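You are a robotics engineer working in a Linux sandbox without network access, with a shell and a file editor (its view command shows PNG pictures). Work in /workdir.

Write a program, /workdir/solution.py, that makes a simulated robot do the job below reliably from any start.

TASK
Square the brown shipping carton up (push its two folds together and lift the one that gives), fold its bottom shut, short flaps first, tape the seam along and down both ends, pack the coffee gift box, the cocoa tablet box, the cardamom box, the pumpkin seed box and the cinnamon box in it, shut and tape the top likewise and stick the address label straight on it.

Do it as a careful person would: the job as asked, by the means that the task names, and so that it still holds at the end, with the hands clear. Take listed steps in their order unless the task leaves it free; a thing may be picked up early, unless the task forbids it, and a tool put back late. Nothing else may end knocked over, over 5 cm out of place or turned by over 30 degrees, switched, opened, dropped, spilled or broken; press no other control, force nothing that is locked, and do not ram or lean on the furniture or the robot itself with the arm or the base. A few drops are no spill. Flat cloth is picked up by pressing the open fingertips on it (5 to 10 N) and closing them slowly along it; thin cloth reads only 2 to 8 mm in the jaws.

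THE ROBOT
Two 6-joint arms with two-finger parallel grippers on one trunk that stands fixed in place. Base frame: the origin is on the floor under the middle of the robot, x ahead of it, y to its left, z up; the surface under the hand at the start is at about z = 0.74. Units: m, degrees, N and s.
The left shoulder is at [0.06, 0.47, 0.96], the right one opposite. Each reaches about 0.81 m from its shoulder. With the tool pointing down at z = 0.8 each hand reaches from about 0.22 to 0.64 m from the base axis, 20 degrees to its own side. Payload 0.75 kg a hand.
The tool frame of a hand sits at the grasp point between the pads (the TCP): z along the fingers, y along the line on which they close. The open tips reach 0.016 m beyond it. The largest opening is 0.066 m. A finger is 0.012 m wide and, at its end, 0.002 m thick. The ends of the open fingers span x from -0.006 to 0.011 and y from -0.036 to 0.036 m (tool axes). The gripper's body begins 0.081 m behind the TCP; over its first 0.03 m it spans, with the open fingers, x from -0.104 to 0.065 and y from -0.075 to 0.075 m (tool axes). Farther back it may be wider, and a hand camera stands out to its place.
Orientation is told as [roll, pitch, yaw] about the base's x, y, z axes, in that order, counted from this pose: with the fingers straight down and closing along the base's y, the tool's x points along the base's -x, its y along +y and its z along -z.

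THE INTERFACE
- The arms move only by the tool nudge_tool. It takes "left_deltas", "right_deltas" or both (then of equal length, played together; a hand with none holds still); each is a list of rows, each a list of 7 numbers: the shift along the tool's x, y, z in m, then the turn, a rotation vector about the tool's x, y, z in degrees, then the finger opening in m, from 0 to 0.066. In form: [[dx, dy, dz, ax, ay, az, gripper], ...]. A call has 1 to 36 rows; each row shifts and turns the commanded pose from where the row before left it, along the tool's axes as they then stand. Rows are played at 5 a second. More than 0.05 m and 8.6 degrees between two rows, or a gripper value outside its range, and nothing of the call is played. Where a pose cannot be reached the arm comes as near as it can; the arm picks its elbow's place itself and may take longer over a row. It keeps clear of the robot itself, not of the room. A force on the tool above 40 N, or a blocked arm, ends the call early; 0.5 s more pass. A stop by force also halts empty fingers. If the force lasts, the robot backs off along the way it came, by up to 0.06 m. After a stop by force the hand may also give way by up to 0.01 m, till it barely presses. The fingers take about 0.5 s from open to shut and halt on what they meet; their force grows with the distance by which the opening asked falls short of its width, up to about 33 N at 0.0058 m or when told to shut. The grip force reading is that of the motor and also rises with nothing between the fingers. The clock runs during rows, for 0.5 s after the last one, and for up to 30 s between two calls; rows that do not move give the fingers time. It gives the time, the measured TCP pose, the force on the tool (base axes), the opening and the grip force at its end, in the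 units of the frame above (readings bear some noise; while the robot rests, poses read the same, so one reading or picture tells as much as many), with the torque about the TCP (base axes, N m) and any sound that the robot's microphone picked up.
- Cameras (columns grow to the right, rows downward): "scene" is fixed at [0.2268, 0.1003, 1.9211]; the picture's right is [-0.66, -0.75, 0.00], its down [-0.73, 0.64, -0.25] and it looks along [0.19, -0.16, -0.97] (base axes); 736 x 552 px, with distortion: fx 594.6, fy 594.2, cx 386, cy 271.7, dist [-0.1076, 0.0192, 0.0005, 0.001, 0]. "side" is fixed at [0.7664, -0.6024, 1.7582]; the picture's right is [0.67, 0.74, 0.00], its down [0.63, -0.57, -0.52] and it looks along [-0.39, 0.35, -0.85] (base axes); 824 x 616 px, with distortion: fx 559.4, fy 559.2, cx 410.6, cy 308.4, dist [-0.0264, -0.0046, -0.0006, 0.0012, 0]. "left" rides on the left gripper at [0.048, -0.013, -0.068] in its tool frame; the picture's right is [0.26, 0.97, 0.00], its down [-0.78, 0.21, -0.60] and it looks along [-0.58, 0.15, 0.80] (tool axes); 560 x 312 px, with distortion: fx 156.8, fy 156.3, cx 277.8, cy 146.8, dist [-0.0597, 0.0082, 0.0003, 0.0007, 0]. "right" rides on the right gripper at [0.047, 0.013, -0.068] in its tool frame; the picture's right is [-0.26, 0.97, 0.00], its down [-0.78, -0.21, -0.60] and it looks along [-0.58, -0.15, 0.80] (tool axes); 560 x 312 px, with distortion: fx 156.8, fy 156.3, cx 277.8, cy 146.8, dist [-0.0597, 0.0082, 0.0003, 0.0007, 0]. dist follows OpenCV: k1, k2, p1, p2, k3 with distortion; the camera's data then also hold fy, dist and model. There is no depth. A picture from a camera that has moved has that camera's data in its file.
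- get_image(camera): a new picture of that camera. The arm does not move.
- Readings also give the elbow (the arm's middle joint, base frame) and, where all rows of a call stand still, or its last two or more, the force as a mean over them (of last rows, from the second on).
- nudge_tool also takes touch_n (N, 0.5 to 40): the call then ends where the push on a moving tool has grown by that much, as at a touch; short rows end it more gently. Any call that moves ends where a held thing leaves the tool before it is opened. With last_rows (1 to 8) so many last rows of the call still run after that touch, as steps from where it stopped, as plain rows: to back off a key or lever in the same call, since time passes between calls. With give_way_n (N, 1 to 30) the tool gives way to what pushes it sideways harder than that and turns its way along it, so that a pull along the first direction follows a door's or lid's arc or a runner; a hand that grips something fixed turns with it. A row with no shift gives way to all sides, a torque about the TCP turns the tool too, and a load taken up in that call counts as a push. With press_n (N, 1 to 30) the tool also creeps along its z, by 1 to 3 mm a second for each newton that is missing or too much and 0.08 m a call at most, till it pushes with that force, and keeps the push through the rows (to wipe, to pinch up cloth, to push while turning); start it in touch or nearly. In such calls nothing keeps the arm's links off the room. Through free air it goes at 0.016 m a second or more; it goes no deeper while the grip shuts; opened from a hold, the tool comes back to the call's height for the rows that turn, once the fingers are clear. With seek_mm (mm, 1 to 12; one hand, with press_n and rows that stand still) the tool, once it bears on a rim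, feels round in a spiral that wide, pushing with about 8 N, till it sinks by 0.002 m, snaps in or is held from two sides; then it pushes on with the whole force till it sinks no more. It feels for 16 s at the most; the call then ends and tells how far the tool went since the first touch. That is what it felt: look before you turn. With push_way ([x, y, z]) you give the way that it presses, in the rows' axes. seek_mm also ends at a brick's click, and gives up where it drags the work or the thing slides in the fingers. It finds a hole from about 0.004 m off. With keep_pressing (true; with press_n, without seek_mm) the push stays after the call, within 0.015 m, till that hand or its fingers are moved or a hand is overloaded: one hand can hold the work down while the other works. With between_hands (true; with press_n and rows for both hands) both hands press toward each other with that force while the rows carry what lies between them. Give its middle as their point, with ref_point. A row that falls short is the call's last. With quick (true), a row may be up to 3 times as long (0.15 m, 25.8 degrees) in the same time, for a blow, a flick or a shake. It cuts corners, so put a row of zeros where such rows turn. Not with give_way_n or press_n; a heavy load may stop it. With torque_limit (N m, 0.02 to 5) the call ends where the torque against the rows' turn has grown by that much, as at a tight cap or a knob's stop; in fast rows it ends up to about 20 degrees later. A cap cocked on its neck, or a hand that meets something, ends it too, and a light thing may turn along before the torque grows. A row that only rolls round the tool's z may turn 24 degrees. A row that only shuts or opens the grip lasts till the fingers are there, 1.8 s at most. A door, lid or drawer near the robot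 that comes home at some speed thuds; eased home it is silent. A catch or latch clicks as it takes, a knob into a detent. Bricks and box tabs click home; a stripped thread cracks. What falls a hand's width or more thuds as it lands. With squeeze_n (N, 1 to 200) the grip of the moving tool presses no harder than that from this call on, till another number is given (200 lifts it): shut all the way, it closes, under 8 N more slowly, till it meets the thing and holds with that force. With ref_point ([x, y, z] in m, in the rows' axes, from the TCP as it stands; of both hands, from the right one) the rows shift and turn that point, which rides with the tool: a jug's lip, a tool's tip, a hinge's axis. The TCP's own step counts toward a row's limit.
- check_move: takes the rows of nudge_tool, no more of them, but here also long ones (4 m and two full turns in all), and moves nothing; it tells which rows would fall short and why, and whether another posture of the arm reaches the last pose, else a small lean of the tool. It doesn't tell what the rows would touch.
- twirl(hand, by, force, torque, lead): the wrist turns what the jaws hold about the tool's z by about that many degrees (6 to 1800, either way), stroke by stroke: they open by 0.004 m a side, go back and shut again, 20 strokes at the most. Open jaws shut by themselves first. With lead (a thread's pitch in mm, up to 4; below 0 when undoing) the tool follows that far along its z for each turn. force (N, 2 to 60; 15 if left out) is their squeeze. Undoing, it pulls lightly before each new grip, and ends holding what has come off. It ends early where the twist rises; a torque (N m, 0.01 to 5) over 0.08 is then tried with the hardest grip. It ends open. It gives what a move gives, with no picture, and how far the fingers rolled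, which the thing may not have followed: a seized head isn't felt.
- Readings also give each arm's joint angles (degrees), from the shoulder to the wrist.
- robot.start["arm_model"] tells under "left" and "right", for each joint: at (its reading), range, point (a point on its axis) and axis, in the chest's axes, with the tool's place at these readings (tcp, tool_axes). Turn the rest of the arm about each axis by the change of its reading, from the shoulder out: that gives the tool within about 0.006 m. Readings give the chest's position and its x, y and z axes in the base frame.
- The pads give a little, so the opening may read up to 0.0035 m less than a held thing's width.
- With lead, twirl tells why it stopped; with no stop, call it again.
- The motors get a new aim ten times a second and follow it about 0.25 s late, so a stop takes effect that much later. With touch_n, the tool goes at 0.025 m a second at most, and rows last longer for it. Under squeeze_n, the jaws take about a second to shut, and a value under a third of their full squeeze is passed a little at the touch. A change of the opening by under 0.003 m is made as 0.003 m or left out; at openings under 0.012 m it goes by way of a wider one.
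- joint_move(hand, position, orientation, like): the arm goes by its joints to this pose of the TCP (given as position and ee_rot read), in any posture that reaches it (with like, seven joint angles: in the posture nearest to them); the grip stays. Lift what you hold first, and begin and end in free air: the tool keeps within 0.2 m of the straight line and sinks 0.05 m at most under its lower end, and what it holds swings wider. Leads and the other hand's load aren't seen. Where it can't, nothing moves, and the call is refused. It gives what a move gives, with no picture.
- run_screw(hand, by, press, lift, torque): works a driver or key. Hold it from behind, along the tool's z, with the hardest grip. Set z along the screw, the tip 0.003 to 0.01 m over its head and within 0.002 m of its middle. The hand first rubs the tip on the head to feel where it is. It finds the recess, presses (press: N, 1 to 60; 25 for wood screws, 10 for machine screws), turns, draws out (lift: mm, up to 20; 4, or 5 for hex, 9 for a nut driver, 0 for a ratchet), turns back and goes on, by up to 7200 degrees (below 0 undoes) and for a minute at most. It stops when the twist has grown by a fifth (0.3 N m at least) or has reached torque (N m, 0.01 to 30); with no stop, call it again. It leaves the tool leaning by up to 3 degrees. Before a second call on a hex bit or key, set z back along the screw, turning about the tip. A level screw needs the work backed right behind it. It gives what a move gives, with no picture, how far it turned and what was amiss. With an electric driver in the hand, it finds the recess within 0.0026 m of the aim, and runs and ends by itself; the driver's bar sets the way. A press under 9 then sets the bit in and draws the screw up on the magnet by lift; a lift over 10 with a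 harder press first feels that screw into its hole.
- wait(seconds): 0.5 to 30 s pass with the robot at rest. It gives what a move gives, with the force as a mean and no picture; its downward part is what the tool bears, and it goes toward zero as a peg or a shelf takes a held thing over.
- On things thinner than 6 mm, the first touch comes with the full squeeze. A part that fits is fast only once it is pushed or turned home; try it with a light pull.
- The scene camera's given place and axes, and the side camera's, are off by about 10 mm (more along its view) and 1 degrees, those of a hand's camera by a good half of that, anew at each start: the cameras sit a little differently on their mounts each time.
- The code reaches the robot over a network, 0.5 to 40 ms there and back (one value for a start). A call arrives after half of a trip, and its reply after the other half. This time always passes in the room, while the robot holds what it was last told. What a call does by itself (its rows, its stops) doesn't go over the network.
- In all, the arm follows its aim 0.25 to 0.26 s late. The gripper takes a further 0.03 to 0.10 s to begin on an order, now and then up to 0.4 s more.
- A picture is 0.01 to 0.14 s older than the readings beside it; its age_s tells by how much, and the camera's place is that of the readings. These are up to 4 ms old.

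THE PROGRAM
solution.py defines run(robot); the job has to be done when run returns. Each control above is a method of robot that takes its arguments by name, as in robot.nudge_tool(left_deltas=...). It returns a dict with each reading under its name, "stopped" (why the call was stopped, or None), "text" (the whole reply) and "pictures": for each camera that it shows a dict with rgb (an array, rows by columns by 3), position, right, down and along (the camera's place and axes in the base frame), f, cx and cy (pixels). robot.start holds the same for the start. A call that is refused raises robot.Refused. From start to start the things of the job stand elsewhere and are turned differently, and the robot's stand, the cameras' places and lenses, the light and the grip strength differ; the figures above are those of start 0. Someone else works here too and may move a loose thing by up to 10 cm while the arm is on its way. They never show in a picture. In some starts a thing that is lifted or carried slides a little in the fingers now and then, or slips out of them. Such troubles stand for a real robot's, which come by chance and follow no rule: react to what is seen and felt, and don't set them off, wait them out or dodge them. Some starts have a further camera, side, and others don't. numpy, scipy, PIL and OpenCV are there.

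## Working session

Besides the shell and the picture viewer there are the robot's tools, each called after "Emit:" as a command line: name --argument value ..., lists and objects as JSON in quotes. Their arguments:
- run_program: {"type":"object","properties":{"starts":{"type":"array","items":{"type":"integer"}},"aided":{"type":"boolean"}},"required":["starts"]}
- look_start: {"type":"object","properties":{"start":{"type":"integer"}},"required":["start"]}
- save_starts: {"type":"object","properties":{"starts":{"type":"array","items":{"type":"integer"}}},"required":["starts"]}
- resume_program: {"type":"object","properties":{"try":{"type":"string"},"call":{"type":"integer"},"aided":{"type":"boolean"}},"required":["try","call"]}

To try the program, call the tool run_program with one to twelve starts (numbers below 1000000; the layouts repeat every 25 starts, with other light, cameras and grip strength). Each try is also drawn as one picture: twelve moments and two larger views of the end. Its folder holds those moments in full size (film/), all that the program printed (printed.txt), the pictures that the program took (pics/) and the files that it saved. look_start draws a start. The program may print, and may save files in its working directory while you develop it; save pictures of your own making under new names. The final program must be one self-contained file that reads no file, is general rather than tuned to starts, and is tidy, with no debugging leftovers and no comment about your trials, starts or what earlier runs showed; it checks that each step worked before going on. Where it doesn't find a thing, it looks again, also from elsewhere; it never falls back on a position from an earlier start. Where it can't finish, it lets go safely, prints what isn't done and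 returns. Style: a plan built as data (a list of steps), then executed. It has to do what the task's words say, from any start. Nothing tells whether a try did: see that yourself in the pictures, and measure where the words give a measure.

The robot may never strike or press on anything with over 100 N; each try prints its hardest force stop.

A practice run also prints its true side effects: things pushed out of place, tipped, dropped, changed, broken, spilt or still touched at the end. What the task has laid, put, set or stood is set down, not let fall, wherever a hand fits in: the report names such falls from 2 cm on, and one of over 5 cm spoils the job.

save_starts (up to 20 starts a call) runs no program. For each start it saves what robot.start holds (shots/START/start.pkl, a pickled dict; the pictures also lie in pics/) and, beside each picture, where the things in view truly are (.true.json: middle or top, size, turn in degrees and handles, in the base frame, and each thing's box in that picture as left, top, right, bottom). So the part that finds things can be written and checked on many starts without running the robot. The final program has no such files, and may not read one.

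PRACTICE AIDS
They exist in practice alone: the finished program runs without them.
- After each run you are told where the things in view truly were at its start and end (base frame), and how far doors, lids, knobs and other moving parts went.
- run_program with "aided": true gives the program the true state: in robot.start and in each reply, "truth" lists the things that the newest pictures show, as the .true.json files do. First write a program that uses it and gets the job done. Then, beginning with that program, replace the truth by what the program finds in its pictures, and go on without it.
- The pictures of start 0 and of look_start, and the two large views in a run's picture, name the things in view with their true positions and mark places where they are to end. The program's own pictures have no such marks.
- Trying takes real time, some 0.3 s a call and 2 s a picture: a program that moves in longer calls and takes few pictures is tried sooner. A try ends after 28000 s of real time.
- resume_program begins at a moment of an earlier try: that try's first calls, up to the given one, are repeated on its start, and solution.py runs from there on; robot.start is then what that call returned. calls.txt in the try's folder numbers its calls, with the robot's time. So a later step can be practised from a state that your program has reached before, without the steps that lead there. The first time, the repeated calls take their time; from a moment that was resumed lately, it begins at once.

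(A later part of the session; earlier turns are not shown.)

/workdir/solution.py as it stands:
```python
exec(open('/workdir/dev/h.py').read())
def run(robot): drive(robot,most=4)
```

Emit:
run_program --starts '[4000,4001,4002,4003,4004,4005,4006,4007,4008,4009,4010,4011]' --aided true

```text
start 4000: the program ran to its end; ended at 1208 s after 482 calls; force stops 0; side effects: none; picture: runs/127_start4000/film.png
truly, at the start (base frame, m): coffee gift box middle [0.403, 0.417, 0.76], turned -174.0 degrees; brown shipping carton inside top [0.425, -0.035, 0.828], turned -90.0 degrees; cocoa tablet box middle [0.345, 0.258, 0.758], turned -48.0 degrees; cardamom box middle [0.481, 0.371, 0.755], turned 174.0 degrees; pumpkin seed box middle [0.378, -0.599, 0.756], turned -132.0 degrees; cinnamon box middle [0.569, -0.592, 0.754], turned 11.0 degrees; address label middle [0.58, 0.21, 0.815], turned -90.0 degrees; brown shipping carton back bottom flap middle [0.376, -0.205, 0.752], turned to 0.0 degrees (shut 90.0, open 0.0); brown shipping carton front bottom flap middle [0.376, -0.035, 0.742], turned to 0.0 degrees (shut 90.0, open 0.0); brown shipping carton right bottom flap middle [0.38, -0.24, 0.745], turned to -0.0 degrees (shut 90.0, open 0.0); brown shipping carton left bottom flap middle [0.38, 0.0, 0.749], turned to 0.0 degrees (shut 90.0, open 0.0); brown shipping carton back wall middle [0.47, -0.205, 0.752], turned to 178.0 degrees (shut 90.0, open 0.0); brown shipping carton right wall middle [0.47, -0.24, 0.745], turned to 2.0 degrees (shut 90.0, open 0.0); brown shipping carton left wall middle [0.47, 0.0, 0.749], turned to 2.0 degrees (shut 90.0, open 0.0); label feeder middle [0.606, 0.21, 0.777], turned -90.0 degrees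; brown shipping carton back top flap middle [0.564, -0.205, 0.752], turned to 0.0 degrees (shut 90.0, open 0.0)
truly, at the end (base frame, m): brown shipping carton middle [0.393, -0.128, 0.792], turned 157.0 degrees; coffee gift box middle [0.469, -0.121, 0.767], turned -108.0 degrees; brown shipping carton inside top [0.427, -0.048, 0.748], turned 157.0 degrees; cocoa tablet box middle [0.361, -0.069, 0.765], turned -112.0 degrees; cardamom box middle [0.403, 0.005, 0.762], turned -112.0 degrees; pumpkin seed box middle [0.495, -0.03, 0.763], turned 67.0 degrees; cinnamon box middle [0.493, -0.032, 0.793], turned -112.0 degrees; address label middle [0.446, -0.012, 0.845], turned -113.0 degrees; red tape gun middle [0.47, -0.44, 0.769], turned -13.0 degrees
truly, parts that move: brown shipping carton back bottom flap turns from 90 (shut) to 0 (open) degrees: 0 at the start, -5.7 to 90.3 on the way, 90 at the end; brown shipping carton front bottom flap turns from 90 (shut) to 0 (open) degrees: 0 at the start, -1.5 to 90.3 on the way, 90 at the end; brown shipping carton right bottom flap turns from 90 (shut) to 0 (open) degrees: -0 at the start, -0.3 to 172 on the way, 89.8 at the end; brown shipping carton left bottom flap turns from 90 (shut) to 0 (open) degrees: 0 at the start, -0.6 to 172 on the way, 89.7 at the end; brown shipping carton back wall turns from 90 (shut) to 0 (open) degrees: 178 at the start, 45 to 178 on the way, 87.9 at the end; brown shipping carton right wall turns from 90 (shut) to 0 (open) degrees: 2 at the start, 2 to 135 on the way, 92.1 at the end; brown shipping carton left wall turns from 90 (shut) to 0 (open) degrees: 2 at the start, 2 to 135 on the way, 92 at the end; brown shipping carton back top flap turns from 90 (shut) to 0 (open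) degrees: 0 at the start, -0.9 to 90.3 on the way, 90.3 at the end
Trouble: the cardamom box is not between the fingers

start 4001: the program ran to its end; ended at 1151 s after 472 calls; force stops 0; side effects: none; picture: runs/127_start4001/film.png
truly, at the start (base frame, m): coffee gift box middle [0.525, 0.216, 0.76], turned -79.0 degrees; brown shipping carton inside top [0.396, 0.017, 0.828], turned -90.0 degrees; cocoa tablet box middle [0.59, 0.426, 0.758], turned 82.0 degrees; cardamom box middle [0.403, 0.319, 0.755], turned 40.0 degrees; pumpkin seed box middle [0.46, -0.545, 0.756], turned 85.0 degrees; cinnamon box middle [0.633, -0.53, 0.754], turned -90.0 degrees; address label middle [0.705, 0.259, 0.815], turned -93.0 degrees; brown shipping carton back bottom flap middle [0.346, -0.153, 0.752], turned to 0.0 degrees (shut 90.0, open 0.0); brown shipping carton right bottom flap middle [0.35, -0.188, 0.745], turned to -0.0 degrees (shut 90.0, open 0.0); brown shipping carton back wall middle [0.44, -0.153, 0.752], turned to 178.0 degrees (shut 90.0, open 0.0); brown shipping carton left bottom flap middle [0.351, 0.052, 0.749], turned to 0.0 degrees (shut 90.0, open 0.0); brown shipping carton front bottom flap middle [0.347, 0.017, 0.742], turned to 0.0 degrees (shut 90.0, open 0.0); brown shipping carton right wall middle [0.44, -0.189, 0.745], turned to 2.0 degrees (shut 90.0, open 0.0); brown shipping carton left wall middle [0.441, 0.052, 0.749], turned to 2.0 degrees (shut 90.0, open 0.0); brown shipping carton back top flap middle [0.534, -0.154, 0.752], turned to 0.0 degrees (shut 90.0, open 0.0); brown shipping carton right top flap middle [0.53, -0.189, 0.745], turned to -0.0 degrees (shut 90.0, open 0.0)
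truly, at the end (base frame, m): brown shipping carton middle [0.369, -0.128, 0.792], turned 158.0 degrees; coffee gift box middle [0.443, -0.116, 0.767], turned -111.0 degrees; brown shipping carton inside top [0.402, -0.047, 0.748], turned 158.0 degrees; cocoa tablet box middle [0.335, -0.075, 0.765], turned 69.0 degrees; cardamom box middle [0.38, 0.006, 0.762], turned 69.0 degrees; pumpkin seed box middle [0.472, -0.026, 0.763], turned -113.0 degrees; cinnamon box middle [0.469, -0.039, 0.793], turned -108.0 degrees; address label middle [0.419, -0.012, 0.845], turned -111.0 degrees
truly, parts that move: brown shipping carton back bottom flap turns from 90 (shut) to 0 (open) degrees: 0 at the start, -7.8 to 90.3 on the way, 90 at the end; brown shipping carton right bottom flap turns from 90 (shut) to 0 (open) degrees: -0 at the start, -0 to 172 on the way, 89.8 at the end; brown shipping carton back wall turns from 90 (shut) to 0 (open) degrees: 178 at the start, 45 to 178 on the way, 88 at the end; brown shipping carton left bottom flap turns from 90 (shut) to 0 (open) degrees: 0 at the start, -0.3 to 172 on the way, 89.7 at the end; brown shipping carton front bottom flap turns from 90 (shut) to 0 (open) degrees: 0 at the start, -1.2 to 90.4 on the way, 90 at the end; brown shipping carton right wall turns from 90 (shut) to 0 (open) degrees: 2 at the start, 2 to 135 on the way, 92 at the end; brown shipping carton left wall turns from 90 (shut) to 0 (open) degrees: 2 at the start, 2 to 135 on the way, 92 at the end; brown shipping carton back top flap turns from 90 (shut) to 0 (open) degrees: 0 at the start, -0.7 to 90.3 on the way, 90.3 at the end

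start 4002: the program ran to its end; ended at 1217 s after 495 calls; force stops 0; side effects: none; picture: runs/127_start4002/film.png
truly, at the start (base frame, m): brown shipping carton middle [0.366, 0.089, 0.742], turned -73.0 degrees; coffee gift box middle [0.315, 0.504, 0.76], turned -21.0 degrees; brown shipping carton inside top [0.324, 0.075, 0.828], turned -73.0 degrees; cocoa tablet box middle [0.334, 0.319, 0.758], turned 65.0 degrees; cardamom box middle [0.447, 0.506, 0.755], turned 154.0 degrees; pumpkin seed box middle [0.375, -0.475, 0.756], turned 9.0 degrees; cinnamon box middle [0.662, -0.408, 0.754], turned -152.0 degrees; address label middle [0.55, 0.378, 0.815], turned -71.0 degrees; brown shipping carton left top flap middle [0.442, 0.149, 0.749], turned to 0.0 degrees (shut 90.0, open 0.0); brown shipping carton left wall middle [0.356, 0.122, 0.749], turned to 2.0 degrees (shut 90.0, open 0.0); brown shipping carton back bottom flap middle [0.328, -0.102, 0.752], turned to 0.0 degrees (shut 90.0, open 0.0); label feeder middle [0.575, 0.387, 0.777], turned -71.0 degrees; brown shipping carton left bottom flap middle [0.27, 0.095, 0.749], turned to 0.0 degrees (shut 90.0, open 0.0); brown shipping carton front top flap middle [0.456, 0.117, 0.742], turned to 0.0 degrees (shut 90.0, open 0.0); brown shipping carton front bottom flap middle [0.277, 0.06, 0.742], turned to 0.0 degrees (shut 90.0, open 0.0); brown shipping carton back wall middle [0.417, -0.074, 0.752], turned to 178.0 degrees (shut 90.0, open 0.0)
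truly, at the end (base frame, m): brown shipping carton middle [0.39, -0.122, 0.792], turned 160.0 degrees; coffee gift box middle [0.452, -0.108, 0.767], turned 72.0 degrees; cocoa tablet box middle [0.356, -0.067, 0.765], turned 70.0 degrees; cardamom box middle [0.394, 0.016, 0.762], turned 71.0 degrees; pumpkin seed box middle [0.495, -0.011, 0.763], turned -110.0 degrees; cinnamon box middle [0.486, -0.023, 0.793], turned -112.0 degrees; address label middle [0.436, -0.006, 0.845], turned -110.0 degrees
truly, parts that move: brown shipping carton left top flap turns from 90 (shut) to 0 (open) degrees: 0 at the start, -1.3 to 106.6 on the way, 90 at the end; brown shipping carton left wall turns from 90 (shut) to 0 (open) degrees: 2 at the start, 2 to 135 on the way, 91.9 at the end; brown shipping carton back bottom flap turns from 90 (shut) to 0 (open) degrees: 0 at the start, -4.3 to 90.4 on the way, 90 at the end; brown shipping carton left bottom flap turns from 90 (shut) to 0 (open) degrees: 0 at the start, -0.5 to 171.8 on the way, 89.7 at the end; brown shipping carton front top flap turns from 90 (shut) to 0 (open) degrees: 0 at the start, -3.8 to 90.3 on the way, 90.1 at the end; brown shipping carton front bottom flap turns from 90 (shut) to 0 (open) degrees: 0 at the start, -1.6 to 90.3 on the way, 90 at the end; brown shipping carton back wall turns from 90 (shut) to 0 (open) degrees: 178 at the start, 45 to 178 on the way, 88.1 at the end; brown shipping carton back top flap turns from 90 (shut) to 0 (open) degrees: 0 at the start, -2.1 to 90.3 on the way, 90.3 at the end

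start 4003: the program ran to its end; ended at 1189 s after 492 calls; force stops 0; side effects: none; picture: runs/127_start4003/film.png
truly, at the start (base frame, m): coffee gift box middle [0.33, 0.209, 0.76], turned 105.0 degrees; brown shipping carton inside top [0.425, 0.015, 0.828], turned -90.0 degrees; cocoa tablet box middle [0.479, 0.252, 0.758], turned -159.0 degrees; cardamom box middle [0.404, 0.396, 0.755], turned 61.0 degrees; pumpkin seed box middle [0.425, -0.576, 0.756], turned 176.0 degrees; cinnamon box middle [0.587, -0.537, 0.754], turned 99.0 degrees; address label middle [0.58, 0.26, 0.815], turned -90.0 degrees; brown shipping carton left bottom flap middle [0.38, 0.05, 0.749], turned to 0.0 degrees (shut 90.0, open 0.0); brown shipping carton back bottom flap middle [0.376, -0.155, 0.752], turned to 0.0 degrees (shut 90.0, open 0.0); brown shipping carton front bottom flap middle [0.376, 0.015, 0.742], turned to 0.0 degrees (shut 90.0, open 0.0); brown shipping carton right bottom flap middle [0.38, -0.19, 0.745], turned to -0.0 degrees (shut 90.0, open 0.0); brown shipping carton left wall middle [0.47, 0.05, 0.749], turned to 2.0 degrees (shut 90.0, open 0.0); brown shipping carton back wall middle [0.47, -0.155, 0.752], turned to 178.0 degrees (shut 90.0, open 0.0); brown shipping carton right wall middle [0.47, -0.19, 0.745], turned to 2.0 degrees (shut 90.0, open 0.0); brown shipping carton left top flap middle [0.56, 0.05, 0.749], turned to 0.0 degrees (shut 90.0, open 0.0); brown shipping carton front top flap middle [0.564, 0.015, 0.742], turned to 0.0 degrees (shut 90.0, open 0.0)
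truly, at the end (base frame, m): brown shipping carton middle [0.381, -0.134, 0.792], turned 157.0 degrees; coffee gift box middle [0.45, -0.122, 0.767], turned -111.0 degrees; brown shipping carton inside top [0.415, -0.053, 0.748], turned 157.0 degrees; cocoa tablet box middle [0.342, -0.078, 0.765], turned -112.0 degrees; pumpkin seed box middle [0.489, -0.033, 0.763], turned 65.0 degrees; cinnamon box middle [0.486, -0.045, 0.793], turned 67.0 degrees; address label middle [0.437, -0.014, 0.845], turned -112.0 degrees
truly, parts that move: brown shipping carton left bottom flap turns from 90 (shut) to 0 (open) degrees: 0 at the start, -0.9 to 172 on the way, 89.7 at the end; brown shipping carton back bottom flap turns from 90 (shut) to 0 (open) degrees: 0 at the start, -5.1 to 90.4 on the way, 90 at the end; brown shipping carton front bottom flap turns from 90 (shut) to 0 (open) degrees: 0 at the start, -1.1 to 90.3 on the way, 90 at the end; brown shipping carton right bottom flap turns from 90 (shut) to 0 (open) degrees: -0 at the start, -0.4 to 172 on the way, 89.8 at the end; brown shipping carton left wall turns from 90 (shut) to 0 (open) degrees: 2 at the start, 2 to 135 on the way, 92 at the end; brown shipping carton back wall turns from 90 (shut) to 0 (open) degrees: 178 at the start, 45 to 178 on the way, 88 at the end; brown shipping carton right wall turns from 90 (shut) to 0 (open) degrees: 2 at the start, 2 to 135 on the way, 92 at the end; brown shipping carton left top flap turns from 90 (shut) to 0 (open) degrees: 0 at the start, -1.2 to 109 on the way, 90 at the end

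start 4004: the program ran to its end; ended at 1355 s after 525 calls; force stops 0; side effects: none; picture: runs/127_start4004/film.png
truly, at the start (base frame, m): brown shipping carton middle [0.367, 0.116, 0.742], turned -66.0 degrees; coffee gift box middle [0.336, 0.305, 0.76], turned -80.0 degrees; brown shipping carton inside top [0.326, 0.098, 0.828], turned -66.0 degrees; cocoa tablet box middle [0.325, 0.413, 0.758], turned -176.0 degrees; cardamom box middle [0.34, 0.523, 0.755], turned 69.0 degrees; pumpkin seed box middle [0.53, -0.422, 0.756], turned -112.0 degrees; cinnamon box middle [0.395, -0.424, 0.754], turned -87.0 degrees; address label middle [0.6, 0.354, 0.815], turned -110.0 degrees; brown shipping carton back bottom flap middle [0.35, -0.077, 0.752], turned to 0.0 degrees (shut 90.0, open 0.0); brown shipping carton front bottom flap middle [0.281, 0.078, 0.742], turned to 0.0 degrees (shut 90.0, open 0.0); brown shipping carton left bottom flap middle [0.271, 0.112, 0.749], turned to 0.0 degrees (shut 90.0, open 0.0); brown shipping carton right bottom flap middle [0.367, -0.108, 0.745], turned to -0.0 degrees (shut 90.0, open 0.0); brown shipping carton back wall middle [0.436, -0.039, 0.752], turned to 178.0 degrees (shut 90.0, open 0.0); brown shipping carton left wall middle [0.353, 0.148, 0.749], turned to 2.0 degrees (shut 90.0, open 0.0); brown shipping carton right wall middle [0.45, -0.072, 0.745], turned to 2.0 degrees (shut 90.0, open 0.0); brown shipping carton left top flap middle [0.435, 0.185, 0.749], turned to 0.0 degrees (shut 90.0, open 0.0)
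truly, at the end (base frame, m): brown shipping carton middle [0.38, -0.119, 0.792], turned 160.0 degrees; coffee gift box middle [0.452, -0.106, 0.767], turned 73.0 degrees; brown shipping carton inside top [0.41, -0.038, 0.748], turned 160.0 degrees; cocoa tablet box middle [0.345, -0.062, 0.765], turned -109.0 degrees; cardamom box middle [0.386, 0.018, 0.762], turned 71.0 degrees; pumpkin seed box middle [0.483, -0.016, 0.763], turned -111.0 degrees; cinnamon box middle [0.474, -0.022, 0.793], turned 70.0 degrees; address label middle [0.425, -0.002, 0.845], turned -110.0 degrees
truly, parts that move: brown shipping carton back bottom flap turns from 90 (shut) to 0 (open) degrees: 0 at the start, -4.5 to 90.4 on the way, 90 at the end; brown shipping carton front bottom flap turns from 90 (shut) to 0 (open) degrees: 0 at the start, -1.4 to 90.4 on the way, 90 at the end; brown shipping carton left bottom flap turns from 90 (shut) to 0 (open) degrees: 0 at the start, -0.7 to 172 on the way, 89.7 at the end; brown shipping carton right bottom flap turns from 90 (shut) to 0 (open) degrees: -0 at the start, -0 to 172 on the way, 89.7 at the end; brown shipping carton back wall turns from 90 (shut) to 0 (open) degrees: 178 at the start, 45 to 178 on the way, 88 at the end; brown shipping carton left wall turns from 90 (shut) to 0 (open) degrees: 2 at the start, 2 to 135 on the way, 92 at the end; brown shipping carton right wall turns from 90 (shut) to 0 (open) degrees: 2 at the start, 2 to 135 on the way, 92 at the end; brown shipping carton left top flap turns from 90 (shut) to 0 (open) degrees: 0 at the start, -1.4 to 105.2 on the way, 90 at the end
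Trouble: the pumpkin seed box has slipped from the fingers

start 4005: the program ran to its end; ended at 1126 s after 447 calls; force stops 0; side effects: none; picture: runs/127_start4005/film.png
truly, at the start (base frame, m): coffee gift box middle [0.571, 0.541, 0.76], turned -14.0 degrees; brown shipping carton inside top [0.454, 0.152, 0.828], turned -87.0 degrees; cocoa tablet box middle [0.489, 0.349, 0.758], turned 142.0 degrees; cardamom box middle [0.39, 0.556, 0.755], turned 162.0 degrees; pumpkin seed box middle [0.459, -0.443, 0.756], turned 77.0 degrees; cinnamon box middle [0.622, -0.407, 0.754], turned 111.0 degrees; address label middle [0.63, 0.41, 0.815], turned -90.0 degrees; brown shipping carton left bottom flap middle [0.407, 0.185, 0.749], turned to 0.0 degrees (shut 90.0, open 0.0); brown shipping carton front bottom flap middle [0.404, 0.15, 0.742], turned to 0.0 degrees (shut 90.0, open 0.0); brown shipping carton left wall middle [0.497, 0.189, 0.749], turned to 2.0 degrees (shut 90.0, open 0.0); brown shipping carton left top flap middle [0.587, 0.193, 0.749], turned to 0.0 degrees (shut 90.0, open 0.0); brown shipping carton front top flap middle [0.592, 0.158, 0.742], turned to 0.0 degrees (shut 90.0, open 0.0); label feeder middle [0.656, 0.41, 0.777], turned -90.0 degrees; brown shipping carton back bottom flap middle [0.412, -0.02, 0.752], turned to 0.0 degrees (shut 90.0, open 0.0); brown shipping carton back wall middle [0.506, -0.016, 0.752], turned to 178.0 degrees (shut 90.0, open 0.0); brown shipping carton right bottom flap middle [0.417, -0.055, 0.745], turned to -0.0 degrees (shut 90.0, open 0.0)
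truly, at the end (base frame, m): brown shipping carton middle [0.383, -0.126, 0.792], turned 159.0 degrees; coffee gift box middle [0.455, -0.115, 0.767], turned 71.0 degrees; brown shipping carton inside top [0.415, -0.045, 0.748], turned 159.0 degrees; cocoa tablet box middle [0.354, -0.066, 0.765], turned 70.0 degrees; cardamom box middle [0.391, 0.013, 0.762], turned 68.0 degrees; pumpkin seed box middle [0.484, -0.024, 0.763], turned -111.0 degrees; cinnamon box middle [0.481, -0.035, 0.793], turned 70.0 degrees; address label middle [0.435, -0.008, 0.845], turned -111.0 degrees
truly, parts that move: brown shipping carton left bottom flap turns from 90 (shut) to 0 (open) degrees: 0 at the start, -1.2 to 172 on the way, 89.7 at the end; brown shipping carton front bottom flap turns from 90 (shut) to 0 (open) degrees: 0 at the start, -1.5 to 90.3 on the way, 90 at the end; brown shipping carton left wall turns from 90 (shut) to 0 (open) degrees: 2 at the start, 2 to 135 on the way, 91.9 at the end; brown shipping carton left top flap turns from 90 (shut) to 0 (open) degrees: 0 at the start, -1.4 to 106.4 on the way, 90 at the end; brown shipping carton front top flap turns from 90 (shut) to 0 (open) degrees: 0 at the start, -4.4 to 90.3 on the way, 90.1 at the end; brown shipping carton back bottom flap turns from 90 (shut) to 0 (open) degrees: 0 at the start, -4.7 to 90.4 on the way, 90 at the end; brown shipping carton back wall turns from 90 (shut) to 0 (open) degrees: 178 at the start, 45 to 178 on the way, 88.1 at the end; brown shipping carton right bottom flap turns from 90 (shut) to 0 (open) degrees: -0 at the start, -0.8 to 172 on the way, 89.8 at the end

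start 4006: the program ran to its end; ended at 1165 s after 474 calls; force stops 0; side effects: none; picture: runs/127_start4006/film.png
truly, at the start (base frame, m): brown shipping carton middle [0.399, 0.03, 0.742], turned -85.0 degrees; coffee gift box middle [0.574, 0.467, 0.76], turned 129.0 degrees; brown shipping carton inside top [0.354, 0.026, 0.828], turned -85.0 degrees; cocoa tablet box middle [0.499, 0.29, 0.758], turned -141.0 degrees; cardamom box middle [0.347, 0.216, 0.755], turned 150.0 degrees; pumpkin seed box middle [0.345, -0.498, 0.756], turned -31.0 degrees; cinnamon box middle [0.619, -0.498, 0.754], turned -128.0 degrees; address label middle [0.639, 0.298, 0.815], turned -62.0 degrees; brown shipping carton back bottom flap middle [0.321, -0.148, 0.752], turned to 0.0 degrees (shut 90.0, open 0.0); brown shipping carton right bottom flap middle [0.328, -0.182, 0.745], turned to -0.0 degrees (shut 90.0, open 0.0); brown shipping carton back wall middle [0.414, -0.139, 0.752], turned to 178.0 degrees (shut 90.0, open 0.0); brown shipping carton front bottom flap middle [0.305, 0.022, 0.742], turned to 0.0 degrees (shut 90.0, open 0.0); brown shipping carton left bottom flap middle [0.306, 0.057, 0.749], turned to 0.0 degrees (shut 90.0, open 0.0); brown shipping carton right wall middle [0.418, -0.174, 0.745], turned to 2.0 degrees (shut 90.0, open 0.0); brown shipping carton left wall middle [0.395, 0.065, 0.749], turned to 2.0 degrees (shut 90.0, open 0.0); brown shipping carton left top flap middle [0.485, 0.074, 0.749], turned to 0.0 degrees (shut 90.0, open 0.0)
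truly, at the end (base frame, m): brown shipping carton middle [0.381, -0.126, 0.792], turned 159.0 degrees; coffee gift box middle [0.45, -0.111, 0.767], turned 70.0 degrees; brown shipping carton inside top [0.411, -0.045, 0.748], turned 159.0 degrees; cocoa tablet box middle [0.342, -0.067, 0.765], turned 72.0 degrees; cardamom box middle [0.386, 0.01, 0.762], turned 72.0 degrees; pumpkin seed box middle [0.479, -0.019, 0.763], turned 70.0 degrees; cinnamon box middle [0.475, -0.031, 0.793], turned -111.0 degrees; address label middle [0.426, -0.01, 0.845], turned -111.0 degrees
truly, parts that move: brown shipping carton back bottom flap turns from 90 (shut) to 0 (open) degrees: 0 at the start, -5.9 to 90.3 on the way, 90 at the end; brown shipping carton right bottom flap turns from 90 (shut) to 0 (open) degrees: -0 at the start, -0.5 to 172 on the way, 89.7 at the end; brown shipping carton back wall turns from 90 (shut) to 0 (open) degrees: 178 at the start, 45 to 178 on the way, 88.1 at the end; brown shipping carton front bottom flap turns from 90 (shut) to 0 (open) degrees: 0 at the start, -1.4 to 90.3 on the way, 90 at the end; brown shipping carton left bottom flap turns from 90 (shut) to 0 (open) degrees: 0 at the start, -1 to 172 on the way, 89.7 at the end; brown shipping carton right wall turns from 90 (shut) to 0 (open) degrees: 2 at the start, 2 to 135 on the way, 91.9 at the end; brown shipping carton left wall turns from 90 (shut) to 0 (open) degrees: 2 at the start, 2 to 135 on the way, 91.9 at the end; brown shipping carton left top flap turns from 90 (shut) to 0 (open) degrees: 0 at the start, -1.3 to 105.5 on the way, 90 at the end
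Trouble: the cardamom box is not between the fingers

start 4007: the program ran to its end; ended at 1186 s after 489 calls; force stops 0; side effects: cinnamon box was let fall 3 cm into its place; picture: runs/127_start4007/film.png
truly, at the start (base frame, m): coffee gift box middle [0.415, 0.403, 0.76], turned 98.0 degrees; brown shipping carton inside top [0.475, -0.035, 0.828], turned -90.0 degrees; cocoa tablet box middle [0.387, 0.152, 0.758], turned -13.0 degrees; cardamom box middle [0.532, 0.147, 0.755], turned -8.0 degrees; pumpkin seed box middle [0.389, -0.602, 0.756], turned -172.0 degrees; cinnamon box middle [0.543, -0.609, 0.754], turned -14.0 degrees; address label middle [0.63, 0.21, 0.815], turned -90.0 degrees; brown shipping carton back bottom flap middle [0.426, -0.205, 0.752], turned to 0.0 degrees (shut 90.0, open 0.0); brown shipping carton front bottom flap middle [0.426, -0.035, 0.742], turned to 0.0 degrees (shut 90.0, open 0.0); brown shipping carton right bottom flap middle [0.43, -0.24, 0.745], turned to -0.0 degrees (shut 90.0, open 0.0); brown shipping carton left bottom flap middle [0.43, 0.0, 0.749], turned to 0.0 degrees (shut 90.0, open 0.0); brown shipping carton back wall middle [0.52, -0.205, 0.752], turned to 178.0 degrees (shut 90.0, open 0.0); brown shipping carton right wall middle [0.52, -0.24, 0.745], turned to 2.0 degrees (shut 90.0, open 0.0); brown shipping carton left wall middle [0.52, 0.0, 0.749], turned to 2.0 degrees (shut 90.0, open 0.0); brown shipping carton back top flap middle [0.614, -0.205, 0.752], turned to 0.0 degrees (shut 90.0, open 0.0); brown shipping carton right top flap middle [0.61, -0.24, 0.745], turned to -0.0 degrees (shut 90.0, open 0.0)
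truly, at the end (base frame, m): brown shipping carton middle [0.394, -0.132, 0.792], turned 156.0 degrees; coffee gift box middle [0.467, -0.121, 0.767], turned -106.0 degrees; brown shipping carton inside top [0.429, -0.053, 0.748], turned 156.0 degrees; cocoa tablet box middle [0.359, -0.069, 0.765], turned -113.0 degrees; cardamom box middle [0.405, 0.004, 0.762], turned 65.0 degrees; pumpkin seed box middle [0.498, -0.034, 0.763], turned 64.0 degrees; cinnamon box middle [0.495, -0.015, 0.793], turned 67.0 degrees; address label middle [0.447, -0.018, 0.845], turned -115.0 degrees
truly, parts that move: brown shipping carton back bottom flap turns from 90 (shut) to 0 (open) degrees: 0 at the start, -4.7 to 90.3 on the way, 90 at the end; brown shipping carton front bottom flap turns from 90 (shut) to 0 (open) degrees: 0 at the start, -1.3 to 90.4 on the way, 90 at the end; brown shipping carton right bottom flap turns from 90 (shut) to 0 (open) degrees: -0 at the start, -0.9 to 172 on the way, 89.8 at the end; brown shipping carton left bottom flap turns from 90 (shut) to 0 (open) degrees: 0 at the start, -2.7 to 171.1 on the way, 89.7 at the end; brown shipping carton back wall turns from 90 (shut) to 0 (open) degrees: 178 at the start, 45 to 178 on the way, 88.3 at the end; brown shipping carton right wall turns from 90 (shut) to 0 (open) degrees: 2 at the start, 2 to 135 on the way, 91.7 at the end; brown shipping carton left wall turns from 90 (shut) to 0 (open) degrees: 2 at the start, 2 to 135 on the way, 91.7 at the end; brown shipping carton back top flap turns from 90 (shut) to 0 (open) degrees: 0 at the start, -6.4 to 90.3 on the way, 90.3 at the end

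start 4008: the program ran to its end; ended at 1209 s after 472 calls; force stops 0; side effects: coffee gift box was let fall 2 cm into its place; picture: runs/127_start4008/film.png
truly, at the start (base frame, m): coffee gift box middle [0.609, 0.448, 0.76], turned -27.0 degrees; brown shipping carton inside top [0.418, 0.056, 0.828], turned -90.0 degrees; cocoa tablet box middle [0.535, 0.278, 0.758], turned -173.0 degrees; cardamom box middle [0.383, 0.437, 0.755], turned 128.0 degrees; pumpkin seed box middle [0.417, -0.57, 0.756], turned -89.0 degrees; cinnamon box middle [0.648, -0.45, 0.754], turned -68.0 degrees; address label middle [0.647, 0.285, 0.815], turned -72.0 degrees; brown shipping carton left bottom flap middle [0.373, 0.091, 0.749], turned to 0.0 degrees (shut 90.0, open 0.0); brown shipping carton back bottom flap middle [0.368, -0.114, 0.752], turned to 0.0 degrees (shut 90.0, open 0.0); brown shipping carton front bottom flap middle [0.369, 0.056, 0.742], turned to 0.0 degrees (shut 90.0, open 0.0); brown shipping carton right bottom flap middle [0.372, -0.149, 0.745], turned to -0.0 degrees (shut 90.0, open 0.0); brown shipping carton left wall middle [0.463, 0.091, 0.749], turned to 2.0 degrees (shut 90.0, open 0.0); brown shipping carton back wall middle [0.462, -0.114, 0.752], turned to 178.0 degrees (shut 90.0, open 0.0); brown shipping carton right wall middle [0.462, -0.149, 0.745], turned to 2.0 degrees (shut 90.0, open 0.0); brown shipping carton left top flap middle [0.553, 0.091, 0.749], turned to 0.0 degrees (shut 90.0, open 0.0); brown shipping carton front top flap middle [0.557, 0.055, 0.742], turned to 0.0 degrees (shut 90.0, open 0.0)
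truly, at the end (base frame, m): brown shipping carton middle [0.364, -0.117, 0.792], turned 155.0 degrees; coffee gift box middle [0.438, -0.114, 0.767], turned -115.0 degrees; brown shipping carton inside top [0.4, -0.038, 0.748], turned 155.0 degrees; cocoa tablet box middle [0.332, -0.056, 0.765], turned -114.0 degrees; cardamom box middle [0.38, 0.017, 0.762], turned 68.0 degrees; pumpkin seed box middle [0.467, -0.02, 0.763], turned 65.0 degrees; cinnamon box middle [0.466, -0.032, 0.793], turned -113.0 degrees; address label middle [0.418, -0.005, 0.845], turned -114.0 degrees
truly, parts that move: brown shipping carton left bottom flap turns from 90 (shut) to 0 (open) degrees: 0 at the start, -1.6 to 172 on the way, 89.7 at the end; brown shipping carton back bottom flap turns from 90 (shut) to 0 (open) degrees: 0 at the start, -8 to 90.4 on the way, 90 at the end; brown shipping carton front bottom flap turns from 90 (shut) to 0 (open) degrees: 0 at the start, -1.3 to 90.3 on the way, 90 at the end; brown shipping carton right bottom flap turns from 90 (shut) to 0 (open) degrees: -0 at the start, -0.4 to 172 on the way, 89.8 at the end; brown shipping carton left wall turns from 90 (shut) to 0 (open) degrees: 2 at the start, 2 to 135 on the way, 91.9 at the end; brown shipping carton back wall turns from 90 (shut) to 0 (open) degrees: 178 at the start, 45 to 178 on the way, 88.1 at the end; brown shipping carton right wall turns from 90 (shut) to 0 (open) degrees: 2 at the start, 2 to 135 on the way, 91.9 at the end; brown shipping carton left top flap turns from 90 (shut) to 0 (open) degrees: 0 at the start, -1.1 to 110.8 on the way, 90 at the end

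start 4009: the program ran to its end; ended at 1172 s after 474 calls; force stops 0; side effects: none; picture: runs/127_start4009/film.png
truly, at the start (base frame, m): coffee gift box middle [0.457, 0.217, 0.76], turned -97.0 degrees; brown shipping carton inside top [0.451, 0.034, 0.828], turned -86.0 degrees; cocoa tablet box middle [0.35, 0.36, 0.758], turned -121.0 degrees; cardamom box middle [0.465, 0.361, 0.755], turned -113.0 degrees; pumpkin seed box middle [0.416, -0.477, 0.756], turned 152.0 degrees; cinnamon box middle [0.621, -0.513, 0.754], turned -39.0 degrees; address label middle [0.582, 0.353, 0.815], turned -72.0 degrees; brown shipping carton left bottom flap middle [0.404, 0.066, 0.749], turned to 0.0 degrees (shut 90.0, open 0.0); brown shipping carton back bottom flap middle [0.413, -0.138, 0.752], turned to 0.0 degrees (shut 90.0, open 0.0); brown shipping carton front bottom flap middle [0.402, 0.031, 0.742], turned to 0.0 degrees (shut 90.0, open 0.0); brown shipping carton right bottom flap middle [0.419, -0.173, 0.745], turned to -0.0 degrees (shut 90.0, open 0.0); brown shipping carton left wall middle [0.494, 0.072, 0.749], turned to 2.0 degrees (shut 90.0, open 0.0); brown shipping carton back wall middle [0.507, -0.132, 0.752], turned to 178.0 degrees (shut 90.0, open 0.0); brown shipping carton right wall middle [0.509, -0.168, 0.745], turned to 2.0 degrees (shut 90.0, open 0.0); brown shipping carton left top flap middle [0.584, 0.078, 0.749], turned to 0.0 degrees (shut 90.0, open 0.0); brown shipping carton front top flap middle [0.59, 0.043, 0.742], turned to 0.0 degrees (shut 90.0, open 0.0)
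truly, at the end (base frame, m): brown shipping carton middle [0.398, -0.149, 0.792], turned 157.0 degrees; coffee gift box middle [0.467, -0.14, 0.767], turned -112.0 degrees; brown shipping carton inside top [0.432, -0.069, 0.748], turned 157.0 degrees; cocoa tablet box middle [0.364, -0.089, 0.765], turned -112.0 degrees; cardamom box middle [0.413, -0.015, 0.762], turned -112.0 degrees; pumpkin seed box middle [0.503, -0.055, 0.763], turned -112.0 degrees; cinnamon box middle [0.499, -0.065, 0.793], turned -110.0 degrees; address label middle [0.451, -0.031, 0.845], turned -113.0 degrees
truly, parts that move: brown shipping carton left bottom flap turns from 90 (shut) to 0 (open) degrees: 0 at the start, 0 to 172 on the way, 89.7 at the end; brown shipping carton back bottom flap turns from 90 (shut) to 0 (open) degrees: 0 at the start, -6.1 to 90.3 on the way, 90 at the end; brown shipping carton front bottom flap turns from 90 (shut) to 0 (open) degrees: 0 at the start, -0.9 to 90.4 on the way, 90 at the end; brown shipping carton right bottom flap turns from 90 (shut) to 0 (open) degrees: -0 at the start, -0.6 to 172 on the way, 89.8 at the end; brown shipping carton left wall turns from 90 (shut) to 0 (open) degrees: 2 at the start, 2 to 135 on the way, 92 at the end; brown shipping carton back wall turns from 90 (shut) to 0 (open) degrees: 178 at the start, 45 to 178 on the way, 88 at the end; brown shipping carton right wall turns from 90 (shut) to 0 (open) degrees: 2 at the start, 2 to 135 on the way, 92 at the end; brown shipping carton left top flap turns from 90 (shut) to 0 (open) degrees: 0 at the start, -1.4 to 105 on the way, 89.8 at the end

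start 4010: the program ran to its end; ended at 1169 s after 470 calls; force stops 0; side effects: none; picture: runs/127_start4010/film.png
truly, at the start (base frame, m): brown shipping carton middle [0.47, 0.015, 0.742], turned -90.0 degrees; coffee gift box middle [0.365, 0.181, 0.76], turned -94.0 degrees; brown shipping carton inside top [0.425, 0.015, 0.828], turned -90.0 degrees; cocoa tablet box middle [0.34, 0.333, 0.758], turned -121.0 degrees; cardamom box middle [0.456, 0.371, 0.755], turned -172.0 degrees; pumpkin seed box middle [0.327, -0.562, 0.756], turned -43.0 degrees; cinnamon box middle [0.535, -0.588, 0.754], turned 99.0 degrees; address label middle [0.58, 0.26, 0.815], turned -90.0 degrees; brown shipping carton back bottom flap middle [0.376, -0.155, 0.752], turned to 0.0 degrees (shut 90.0, open 0.0); brown shipping carton back wall middle [0.47, -0.155, 0.752], turned to 178.0 degrees (shut 90.0, open 0.0); brown shipping carton front bottom flap middle [0.376, 0.015, 0.742], turned to 0.0 degrees (shut 90.0, open 0.0); brown shipping carton left bottom flap middle [0.38, 0.05, 0.749], turned to 0.0 degrees (shut 90.0, open 0.0); brown shipping carton left wall middle [0.47, 0.05, 0.749], turned to 2.0 degrees (shut 90.0, open 0.0); brown shipping carton back top flap middle [0.564, -0.155, 0.752], turned to 0.0 degrees (shut 90.0, open 0.0); brown shipping carton front top flap middle [0.564, 0.015, 0.742], turned to 0.0 degrees (shut 90.0, open 0.0); brown shipping carton left top flap middle [0.56, 0.05, 0.749], turned to 0.0 degrees (shut 90.0, open 0.0)
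truly, at the end (base frame, m): brown shipping carton middle [0.392, -0.143, 0.792], turned 156.0 degrees; coffee gift box middle [0.465, -0.135, 0.767], turned 72.0 degrees; brown shipping carton inside top [0.426, -0.063, 0.748], turned 156.0 degrees; cocoa tablet box middle [0.356, -0.087, 0.765], turned -113.0 degrees; cardamom box middle [0.404, -0.012, 0.762], turned -113.0 degrees; pumpkin seed box middle [0.493, -0.048, 0.763], turned 66.0 degrees; cinnamon box middle [0.493, -0.057, 0.793], turned 70.0 degrees; address label middle [0.444, -0.031, 0.845], turned -113.0 degrees
truly, parts that move: brown shipping carton back bottom flap turns from 90 (shut) to 0 (open) degrees: 0 at the start, -4.4 to 90.3 on the way, 90 at the end; brown shipping carton back wall turns from 90 (shut) to 0 (open) degrees: 178 at the start, 45 to 178 on the way, 88 at the end; brown shipping carton front bottom flap turns from 90 (shut) to 0 (open) degrees: 0 at the start, -0.7 to 90.4 on the way, 90 at the end; brown shipping carton left bottom flap turns from 90 (shut) to 0 (open) degrees: 0 at the start, -1.1 to 172 on the way, 89.7 at the end; brown shipping carton left wall turns from 90 (shut) to 0 (open) degrees: 2 at the start, 2 to 135 on the way, 92 at the end; brown shipping carton back top flap turns from 90 (shut) to 0 (open) degrees: 0 at the start, -3.5 to 90.3 on the way, 90.2 at the end; brown shipping carton front top flap turns from 90 (shut) to 0 (open) degrees: 0 at the start, -5.2 to 90.3 on the way, 90.1 at the end; brown shipping carton left top flap turns from 90 (shut) to 0 (open) degrees: 0 at the start, -1.3 to 107 on the way, 90 at the end

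start 4011: the program ran to its end; ended at 1291 s after 493 calls; force stops 0; side effects: none; picture: runs/127_start4011/film.png
truly, at the start (base frame, m): brown shipping carton middle [0.347, 0.177, 0.742], turned -88.0 degrees; coffee gift box middle [0.41, 0.563, 0.76], turned 61.0 degrees; brown shipping carton inside top [0.303, 0.176, 0.828], turned -88.0 degrees; cocoa tablet box middle [0.394, 0.373, 0.758], turned -125.0 degrees; cardamom box middle [0.296, 0.504, 0.755], turned -51.0 degrees; pumpkin seed box middle [0.347, -0.315, 0.756], turned 26.0 degrees; cinnamon box middle [0.487, -0.362, 0.754], turned -65.0 degrees; address label middle [0.62, 0.387, 0.815], turned -88.0 degrees; brown shipping carton back bottom flap middle [0.26, 0.004, 0.752], turned to 0.0 degrees (shut 90.0, open 0.0); brown shipping carton back wall middle [0.354, 0.008, 0.752], turned to 178.0 degrees (shut 90.0, open 0.0); brown shipping carton right bottom flap middle [0.266, -0.031, 0.745], turned to -0.0 degrees (shut 90.0, open 0.0); brown shipping carton right wall middle [0.355, -0.028, 0.745], turned to 2.0 degrees (shut 90.0, open 0.0); brown shipping carton back top flap middle [0.448, 0.011, 0.752], turned to 0.0 degrees (shut 90.0, open 0.0); brown shipping carton front bottom flap middle [0.254, 0.174, 0.742], turned to 0.0 degrees (shut 90.0, open 0.0); brown shipping carton right top flap middle [0.445, -0.024, 0.745], turned to -0.0 degrees (shut 90.0, open 0.0); brown shipping carton left bottom flap middle [0.256, 0.209, 0.749], turned to 0.0 degrees (shut 90.0, open 0.0)
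truly, at the end (base frame, m): brown shipping carton middle [0.367, -0.074, 0.792], turned 158.0 degrees; coffee gift box middle [0.44, -0.063, 0.767], turned -110.0 degrees; brown shipping carton inside top [0.4, 0.007, 0.748], turned 158.0 degrees; cocoa tablet box middle [0.334, -0.016, 0.765], turned -110.0 degrees; cardamom box middle [0.376, 0.065, 0.762], turned -111.0 degrees; pumpkin seed box middle [0.466, 0.028, 0.763], turned -114.0 degrees; cinnamon box middle [0.468, 0.023, 0.793], turned 70.0 degrees; address label middle [0.418, 0.041, 0.845], turned -111.0 degrees
truly, parts that move: brown shipping carton back bottom flap turns from 90 (shut) to 0 (open) degrees: 0 at the start, -5.7 to 90.4 on the way, 90 at the end; brown shipping carton back wall turns from 90 (shut) to 0 (open) degrees: 178 at the start, 45 to 178 on the way, 88 at the end; brown shipping carton right bottom flap turns from 90 (shut) to 0 (open) degrees: -0 at the start, -0.2 to 171.6 on the way, 89.7 at the end; brown shipping carton right wall turns from 90 (shut) to 0 (open) degrees: 2 at the start, 2 to 135 on the way, 92 at the end; brown shipping carton back top flap turns from 90 (shut) to 0 (open) degrees: 0 at the start, -1.8 to 90.3 on the way, 90.3 at the end; brown shipping carton front bottom flap turns from 90 (shut) to 0 (open) degrees: 0 at the start, -1.9 to 90.3 on the way, 90 at the end; brown shipping carton right top flap turns from 90 (shut) to 0 (open) degrees: -0 at the start, -0 to 110.1 on the way, 90 at the end; brown shipping carton left bottom flap turns from 90 (shut) to 0 (open) degrees: 0 at the start, -0.9 to 172 on the way, 89.7 at the end
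```

```bash
cd /workdir; python tools/brief.py 127 | cut -c1-220
```

```text
== 127_start4000
  @ pack_box_card 248
     done 7s 248 th=92 c [393 2 792] yaw=-21.5 roll=180 lag [-3 0 0] [0 0 7]
      confirm 253 card hand 0.91
      over 253 card [474 371] 83 err [-1 -1] -0.9
     room [49]
      card lifted 257 hand [38 64 50] tilt 0 lag [-1 0 -4] gap 0.0
     TROUBLE 257 pack_box_card the cardamom box is not between the fingers
     at 257 th=92 c [393 2 792] yaw=-21.5 roll=180 bb=90 rb=90 lag [1 0 -4] [0 0 7]
   label 0.95 [-2 40] 0.16; The carton is done | last retrieve_gun
== 127_start4001
    orange [0.57 0.51 0.48 0.43 0.37 0.33 0.27 0.2 0.13 0.08 0.06 0.07]; label 0.95 [-3 40] 1.04; The carton is done | last retrieve_gun
== 127_start4002
   tape_near_end:SND 429 snap rip; rub_label:REACH 478; label 0.95 [-1 40] 0.18; The carton is done | last retrieve_gun
== 127_start4003
   tape_near_end:SND 427 rip snap rip; label 0.95 [-3 44] 0.66; The carton is done | last retrieve_gun
== 127_start4004
   pack_box_pump:STOP 297 row 4 (right hand): the held thing left the tool; the command
  @ pack_box_pump 286
      confirm 291 pump hand 0.85
      over 291 pump [528 -424] 160 err [-3 0] 2.1
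     room [13]
      pump lifted 296 hand [7 -1 14] tilt 1 lag [3 -2 -5] gap 0.0474
     STOP 297 stopped in row 4 (right hand): the held thing left the tool; the commanded pose is now the
      pump over 301 hand [210 413 191] tilt 0 at [-281 -327 9] yaw -0 lag [1 -1 -3] gap 0.0
     TROUBLE 301 pack_box_pump the pumpkin seed box has slipped from the fingers
     at 301 th=92 c [395 -8 792] yaw=-21.7 roll=180 bb=90 lag [-3 -1 1] [-1 -1 -3]
   tape_near_end:SND 436 rip snap rip; put_gun_back:STOP 446 row 22 (right hand): the held thing left the tool; the comman; put_gun_back:SND 446 thud; take_label:REACH 463; label 0.95 [-1 39] 0.26; The carton is done | l
== 127_start4005
   tape_near_end:SND 383 snap rip; label 0.95 [-3 42] 0.35; The carton is done | last retrieve_gun
== 127_start4006
   pack_box_card:STOP 256 row 6 (left hand): the held thing left the tool; the commande
  @ pack_box_card 245
      confirm 251 card hand 0.92
      over 251 card [346 221] 61 err [0 1] -0.6
     room [20]
     STOP 256 stopped in row 6 (left hand): the held thing left the tool; the commanded pose is now the
      card lifted 257 hand [12 3 58] tilt 0 lag [-1 -1 1] gap 0.0
     TROUBLE 257 pack_box_card the cardamom box is not between the fingers
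     at 257 th=92 c [405 4 792] yaw=-21.5 roll=180 bb=90 fb=90 lb=90 rb=90 lag [1 -1 1] [1 2 3]
   tape_near_end:SND 411 snap rip; label 0.95 [-1 38] -0.27; The carton is done | last retrieve_gun
== 127_start4007
   tape_near_end:SND 424 rip snap rip; label 0.95 [-1 39] -1.13; The carton is done | last retrieve_gun
== 127_start4008
   label 0.95 [0 38] 0.80; The carton is done | last retrieve_gun
== 127_start4009
   stand_carton_up:REACH 59; tape_near_end:SND 413 snap rip; label 0.95 [-2 42] -0.76; The carton is done | last retrieve_gun
== 127_start4010
   tape_near_end:SND 408 rip snap rip; label 0.95 [-1 37] 0.79; The carton is done | last retrieve_gun
== 127_start4011
   put_gun_back:STOP 425 row 19 (right hand): the held thing left the tool; the comman; put_gun_back:SND 425 thud; label 0.95 [-3 38] 0.91; The carton is done | last retrieve_gun
```

```bash
cd /workdir; ls; ls src tools; wc -l src/*.py; cat tools/build.py
```

```text
dev
pics
runs
shots
solution.py
src
start0
tmp
tools
src:
a_geometry.py
b_motion.py
c_sight.py
d_things.py
e_job.py
f_square.py
g_fold.py
h_tape.py
i_pack.py
j_label.py
k_fallen.py
z_plan.py

tools:
brief.py
build.py
calls.py
crop.py
dry.py
dry2.py
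far.py
fit.py
fitk.py
fitk2.py
full.sh
gt.py
gunbrief.py
gunhand.py
guns.py
handview.py
ims.py
last.sh
lateral.py
log.sh
mont.py
ortho.py
rep.py
res.sh
scene_test.py
sub.py
tape.sh
   155 src/a_geometry.py
   340 src/b_motion.py
   287 src/c_sight.py
   201 src/d_things.py
   158 src/e_job.py
   173 src/f_square.py
   124 src/g_fold.py
   246 src/h_tape.py
   173 src/i_pack.py
    98 src/j_label.py
   104 src/k_fallen.py
   106 src/z_plan.py
  2165 total
"""python tools/build.py [out]: the library without its development calls"""
import ast,glob,sys,re,builtins
DEV={'log','angles','forces','report','seen','confirmed','keep','inhand','rolled','mark','snap','boxlog','labellog','wedgelog','gunlog','fallenlog'}
src=''.join(open(f).read() for f in sorted(glob.glob('/workdir/src/*.py')))
lines=src.split('\n'); drop=set(); kept=set()
for n in ast.walk(ast.parse(src)):
    if isinstance(n,ast.Expr) and isinstance(n.value,ast.Call) and isinstance(n.value.func,ast.Name) and n.value.func.id in DEV: drop|=set(range(n.lineno,n.end_lineno+1))
    elif isinstance(n,(ast.Expr,ast.Assign,ast.Return,ast.AugAssign)): kept.add(n.lineno)
assert not drop&kept,[lines[i-1] for i in drop&kept]
out='\n'.join(l for i,l in enumerate(lines,1) if i not in drop).replace(' or DRY','')
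out=out.replace('from scipy.optimize import least_squares\n','').replace('from scipy.spatial import cKDTree\n','')
T=ast.parse(out)
loads=[n.id for n in ast.walk(T) if isinstance(n,ast.Name) and isinstance(n.ctx,ast.Load)]; attrs={n.attr for n in ast.walk(T) if isinstance(n,ast.Attribute) and isinstance(n.ctx,ast.Load)}
defs={n.name for n in ast.walk(T) if isinstance(n,(ast.FunctionDef,ast.ClassDef))}|{n.id for n in ast.walk(T) if isinstance(n,ast.Name) and isinstance(n.ctx,ast.Store)}|{a.arg for n in ast.walk(T) if isinstance(n,ast.arguments) for a in n.args+n.kwonlyargs+[x for x in(n.vararg,n.kwarg) if x]}|{(a.asname or a.name) for n in ast.walk(T) if isinstance(n,(ast.Import,ast.ImportFrom)) for a in n.names}|{n.name for n in ast.walk(T) if isinstance(n,ast.ExceptHandler)}
print('undefined',set(loads)-defs-set(dir(builtins))); print('unused',defs-set(loads)-attrs-{'run','__init__','_',None})
print('unread attributes',{n.attr for n in ast.walk(T) if isinstance(n,ast.Attribute) and isinstance(n.ctx,ast.Store)}-attrs)
for f in ast.walk(T):
    if isinstance(f,ast.FunctionDef):
        N=[n for n in ast.walk(f) if isinstance(n,ast.Name)]; u=({n.id for n in N if isinstance(n.ctx,ast.Store)}|{a.arg for a in f.args.args})-{n.id for n in N if isinstance(n.ctx,ast.Load)}-{'_','self'}
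        if u: print(' unused in',f.name,u)
print(len(out.split('\n')),'lines; longest',max(map(len,out.split('\n'))))
open(sys.argv[1] if len(sys.argv)>1 else '/workdir/solution.py','w').write(out)
```

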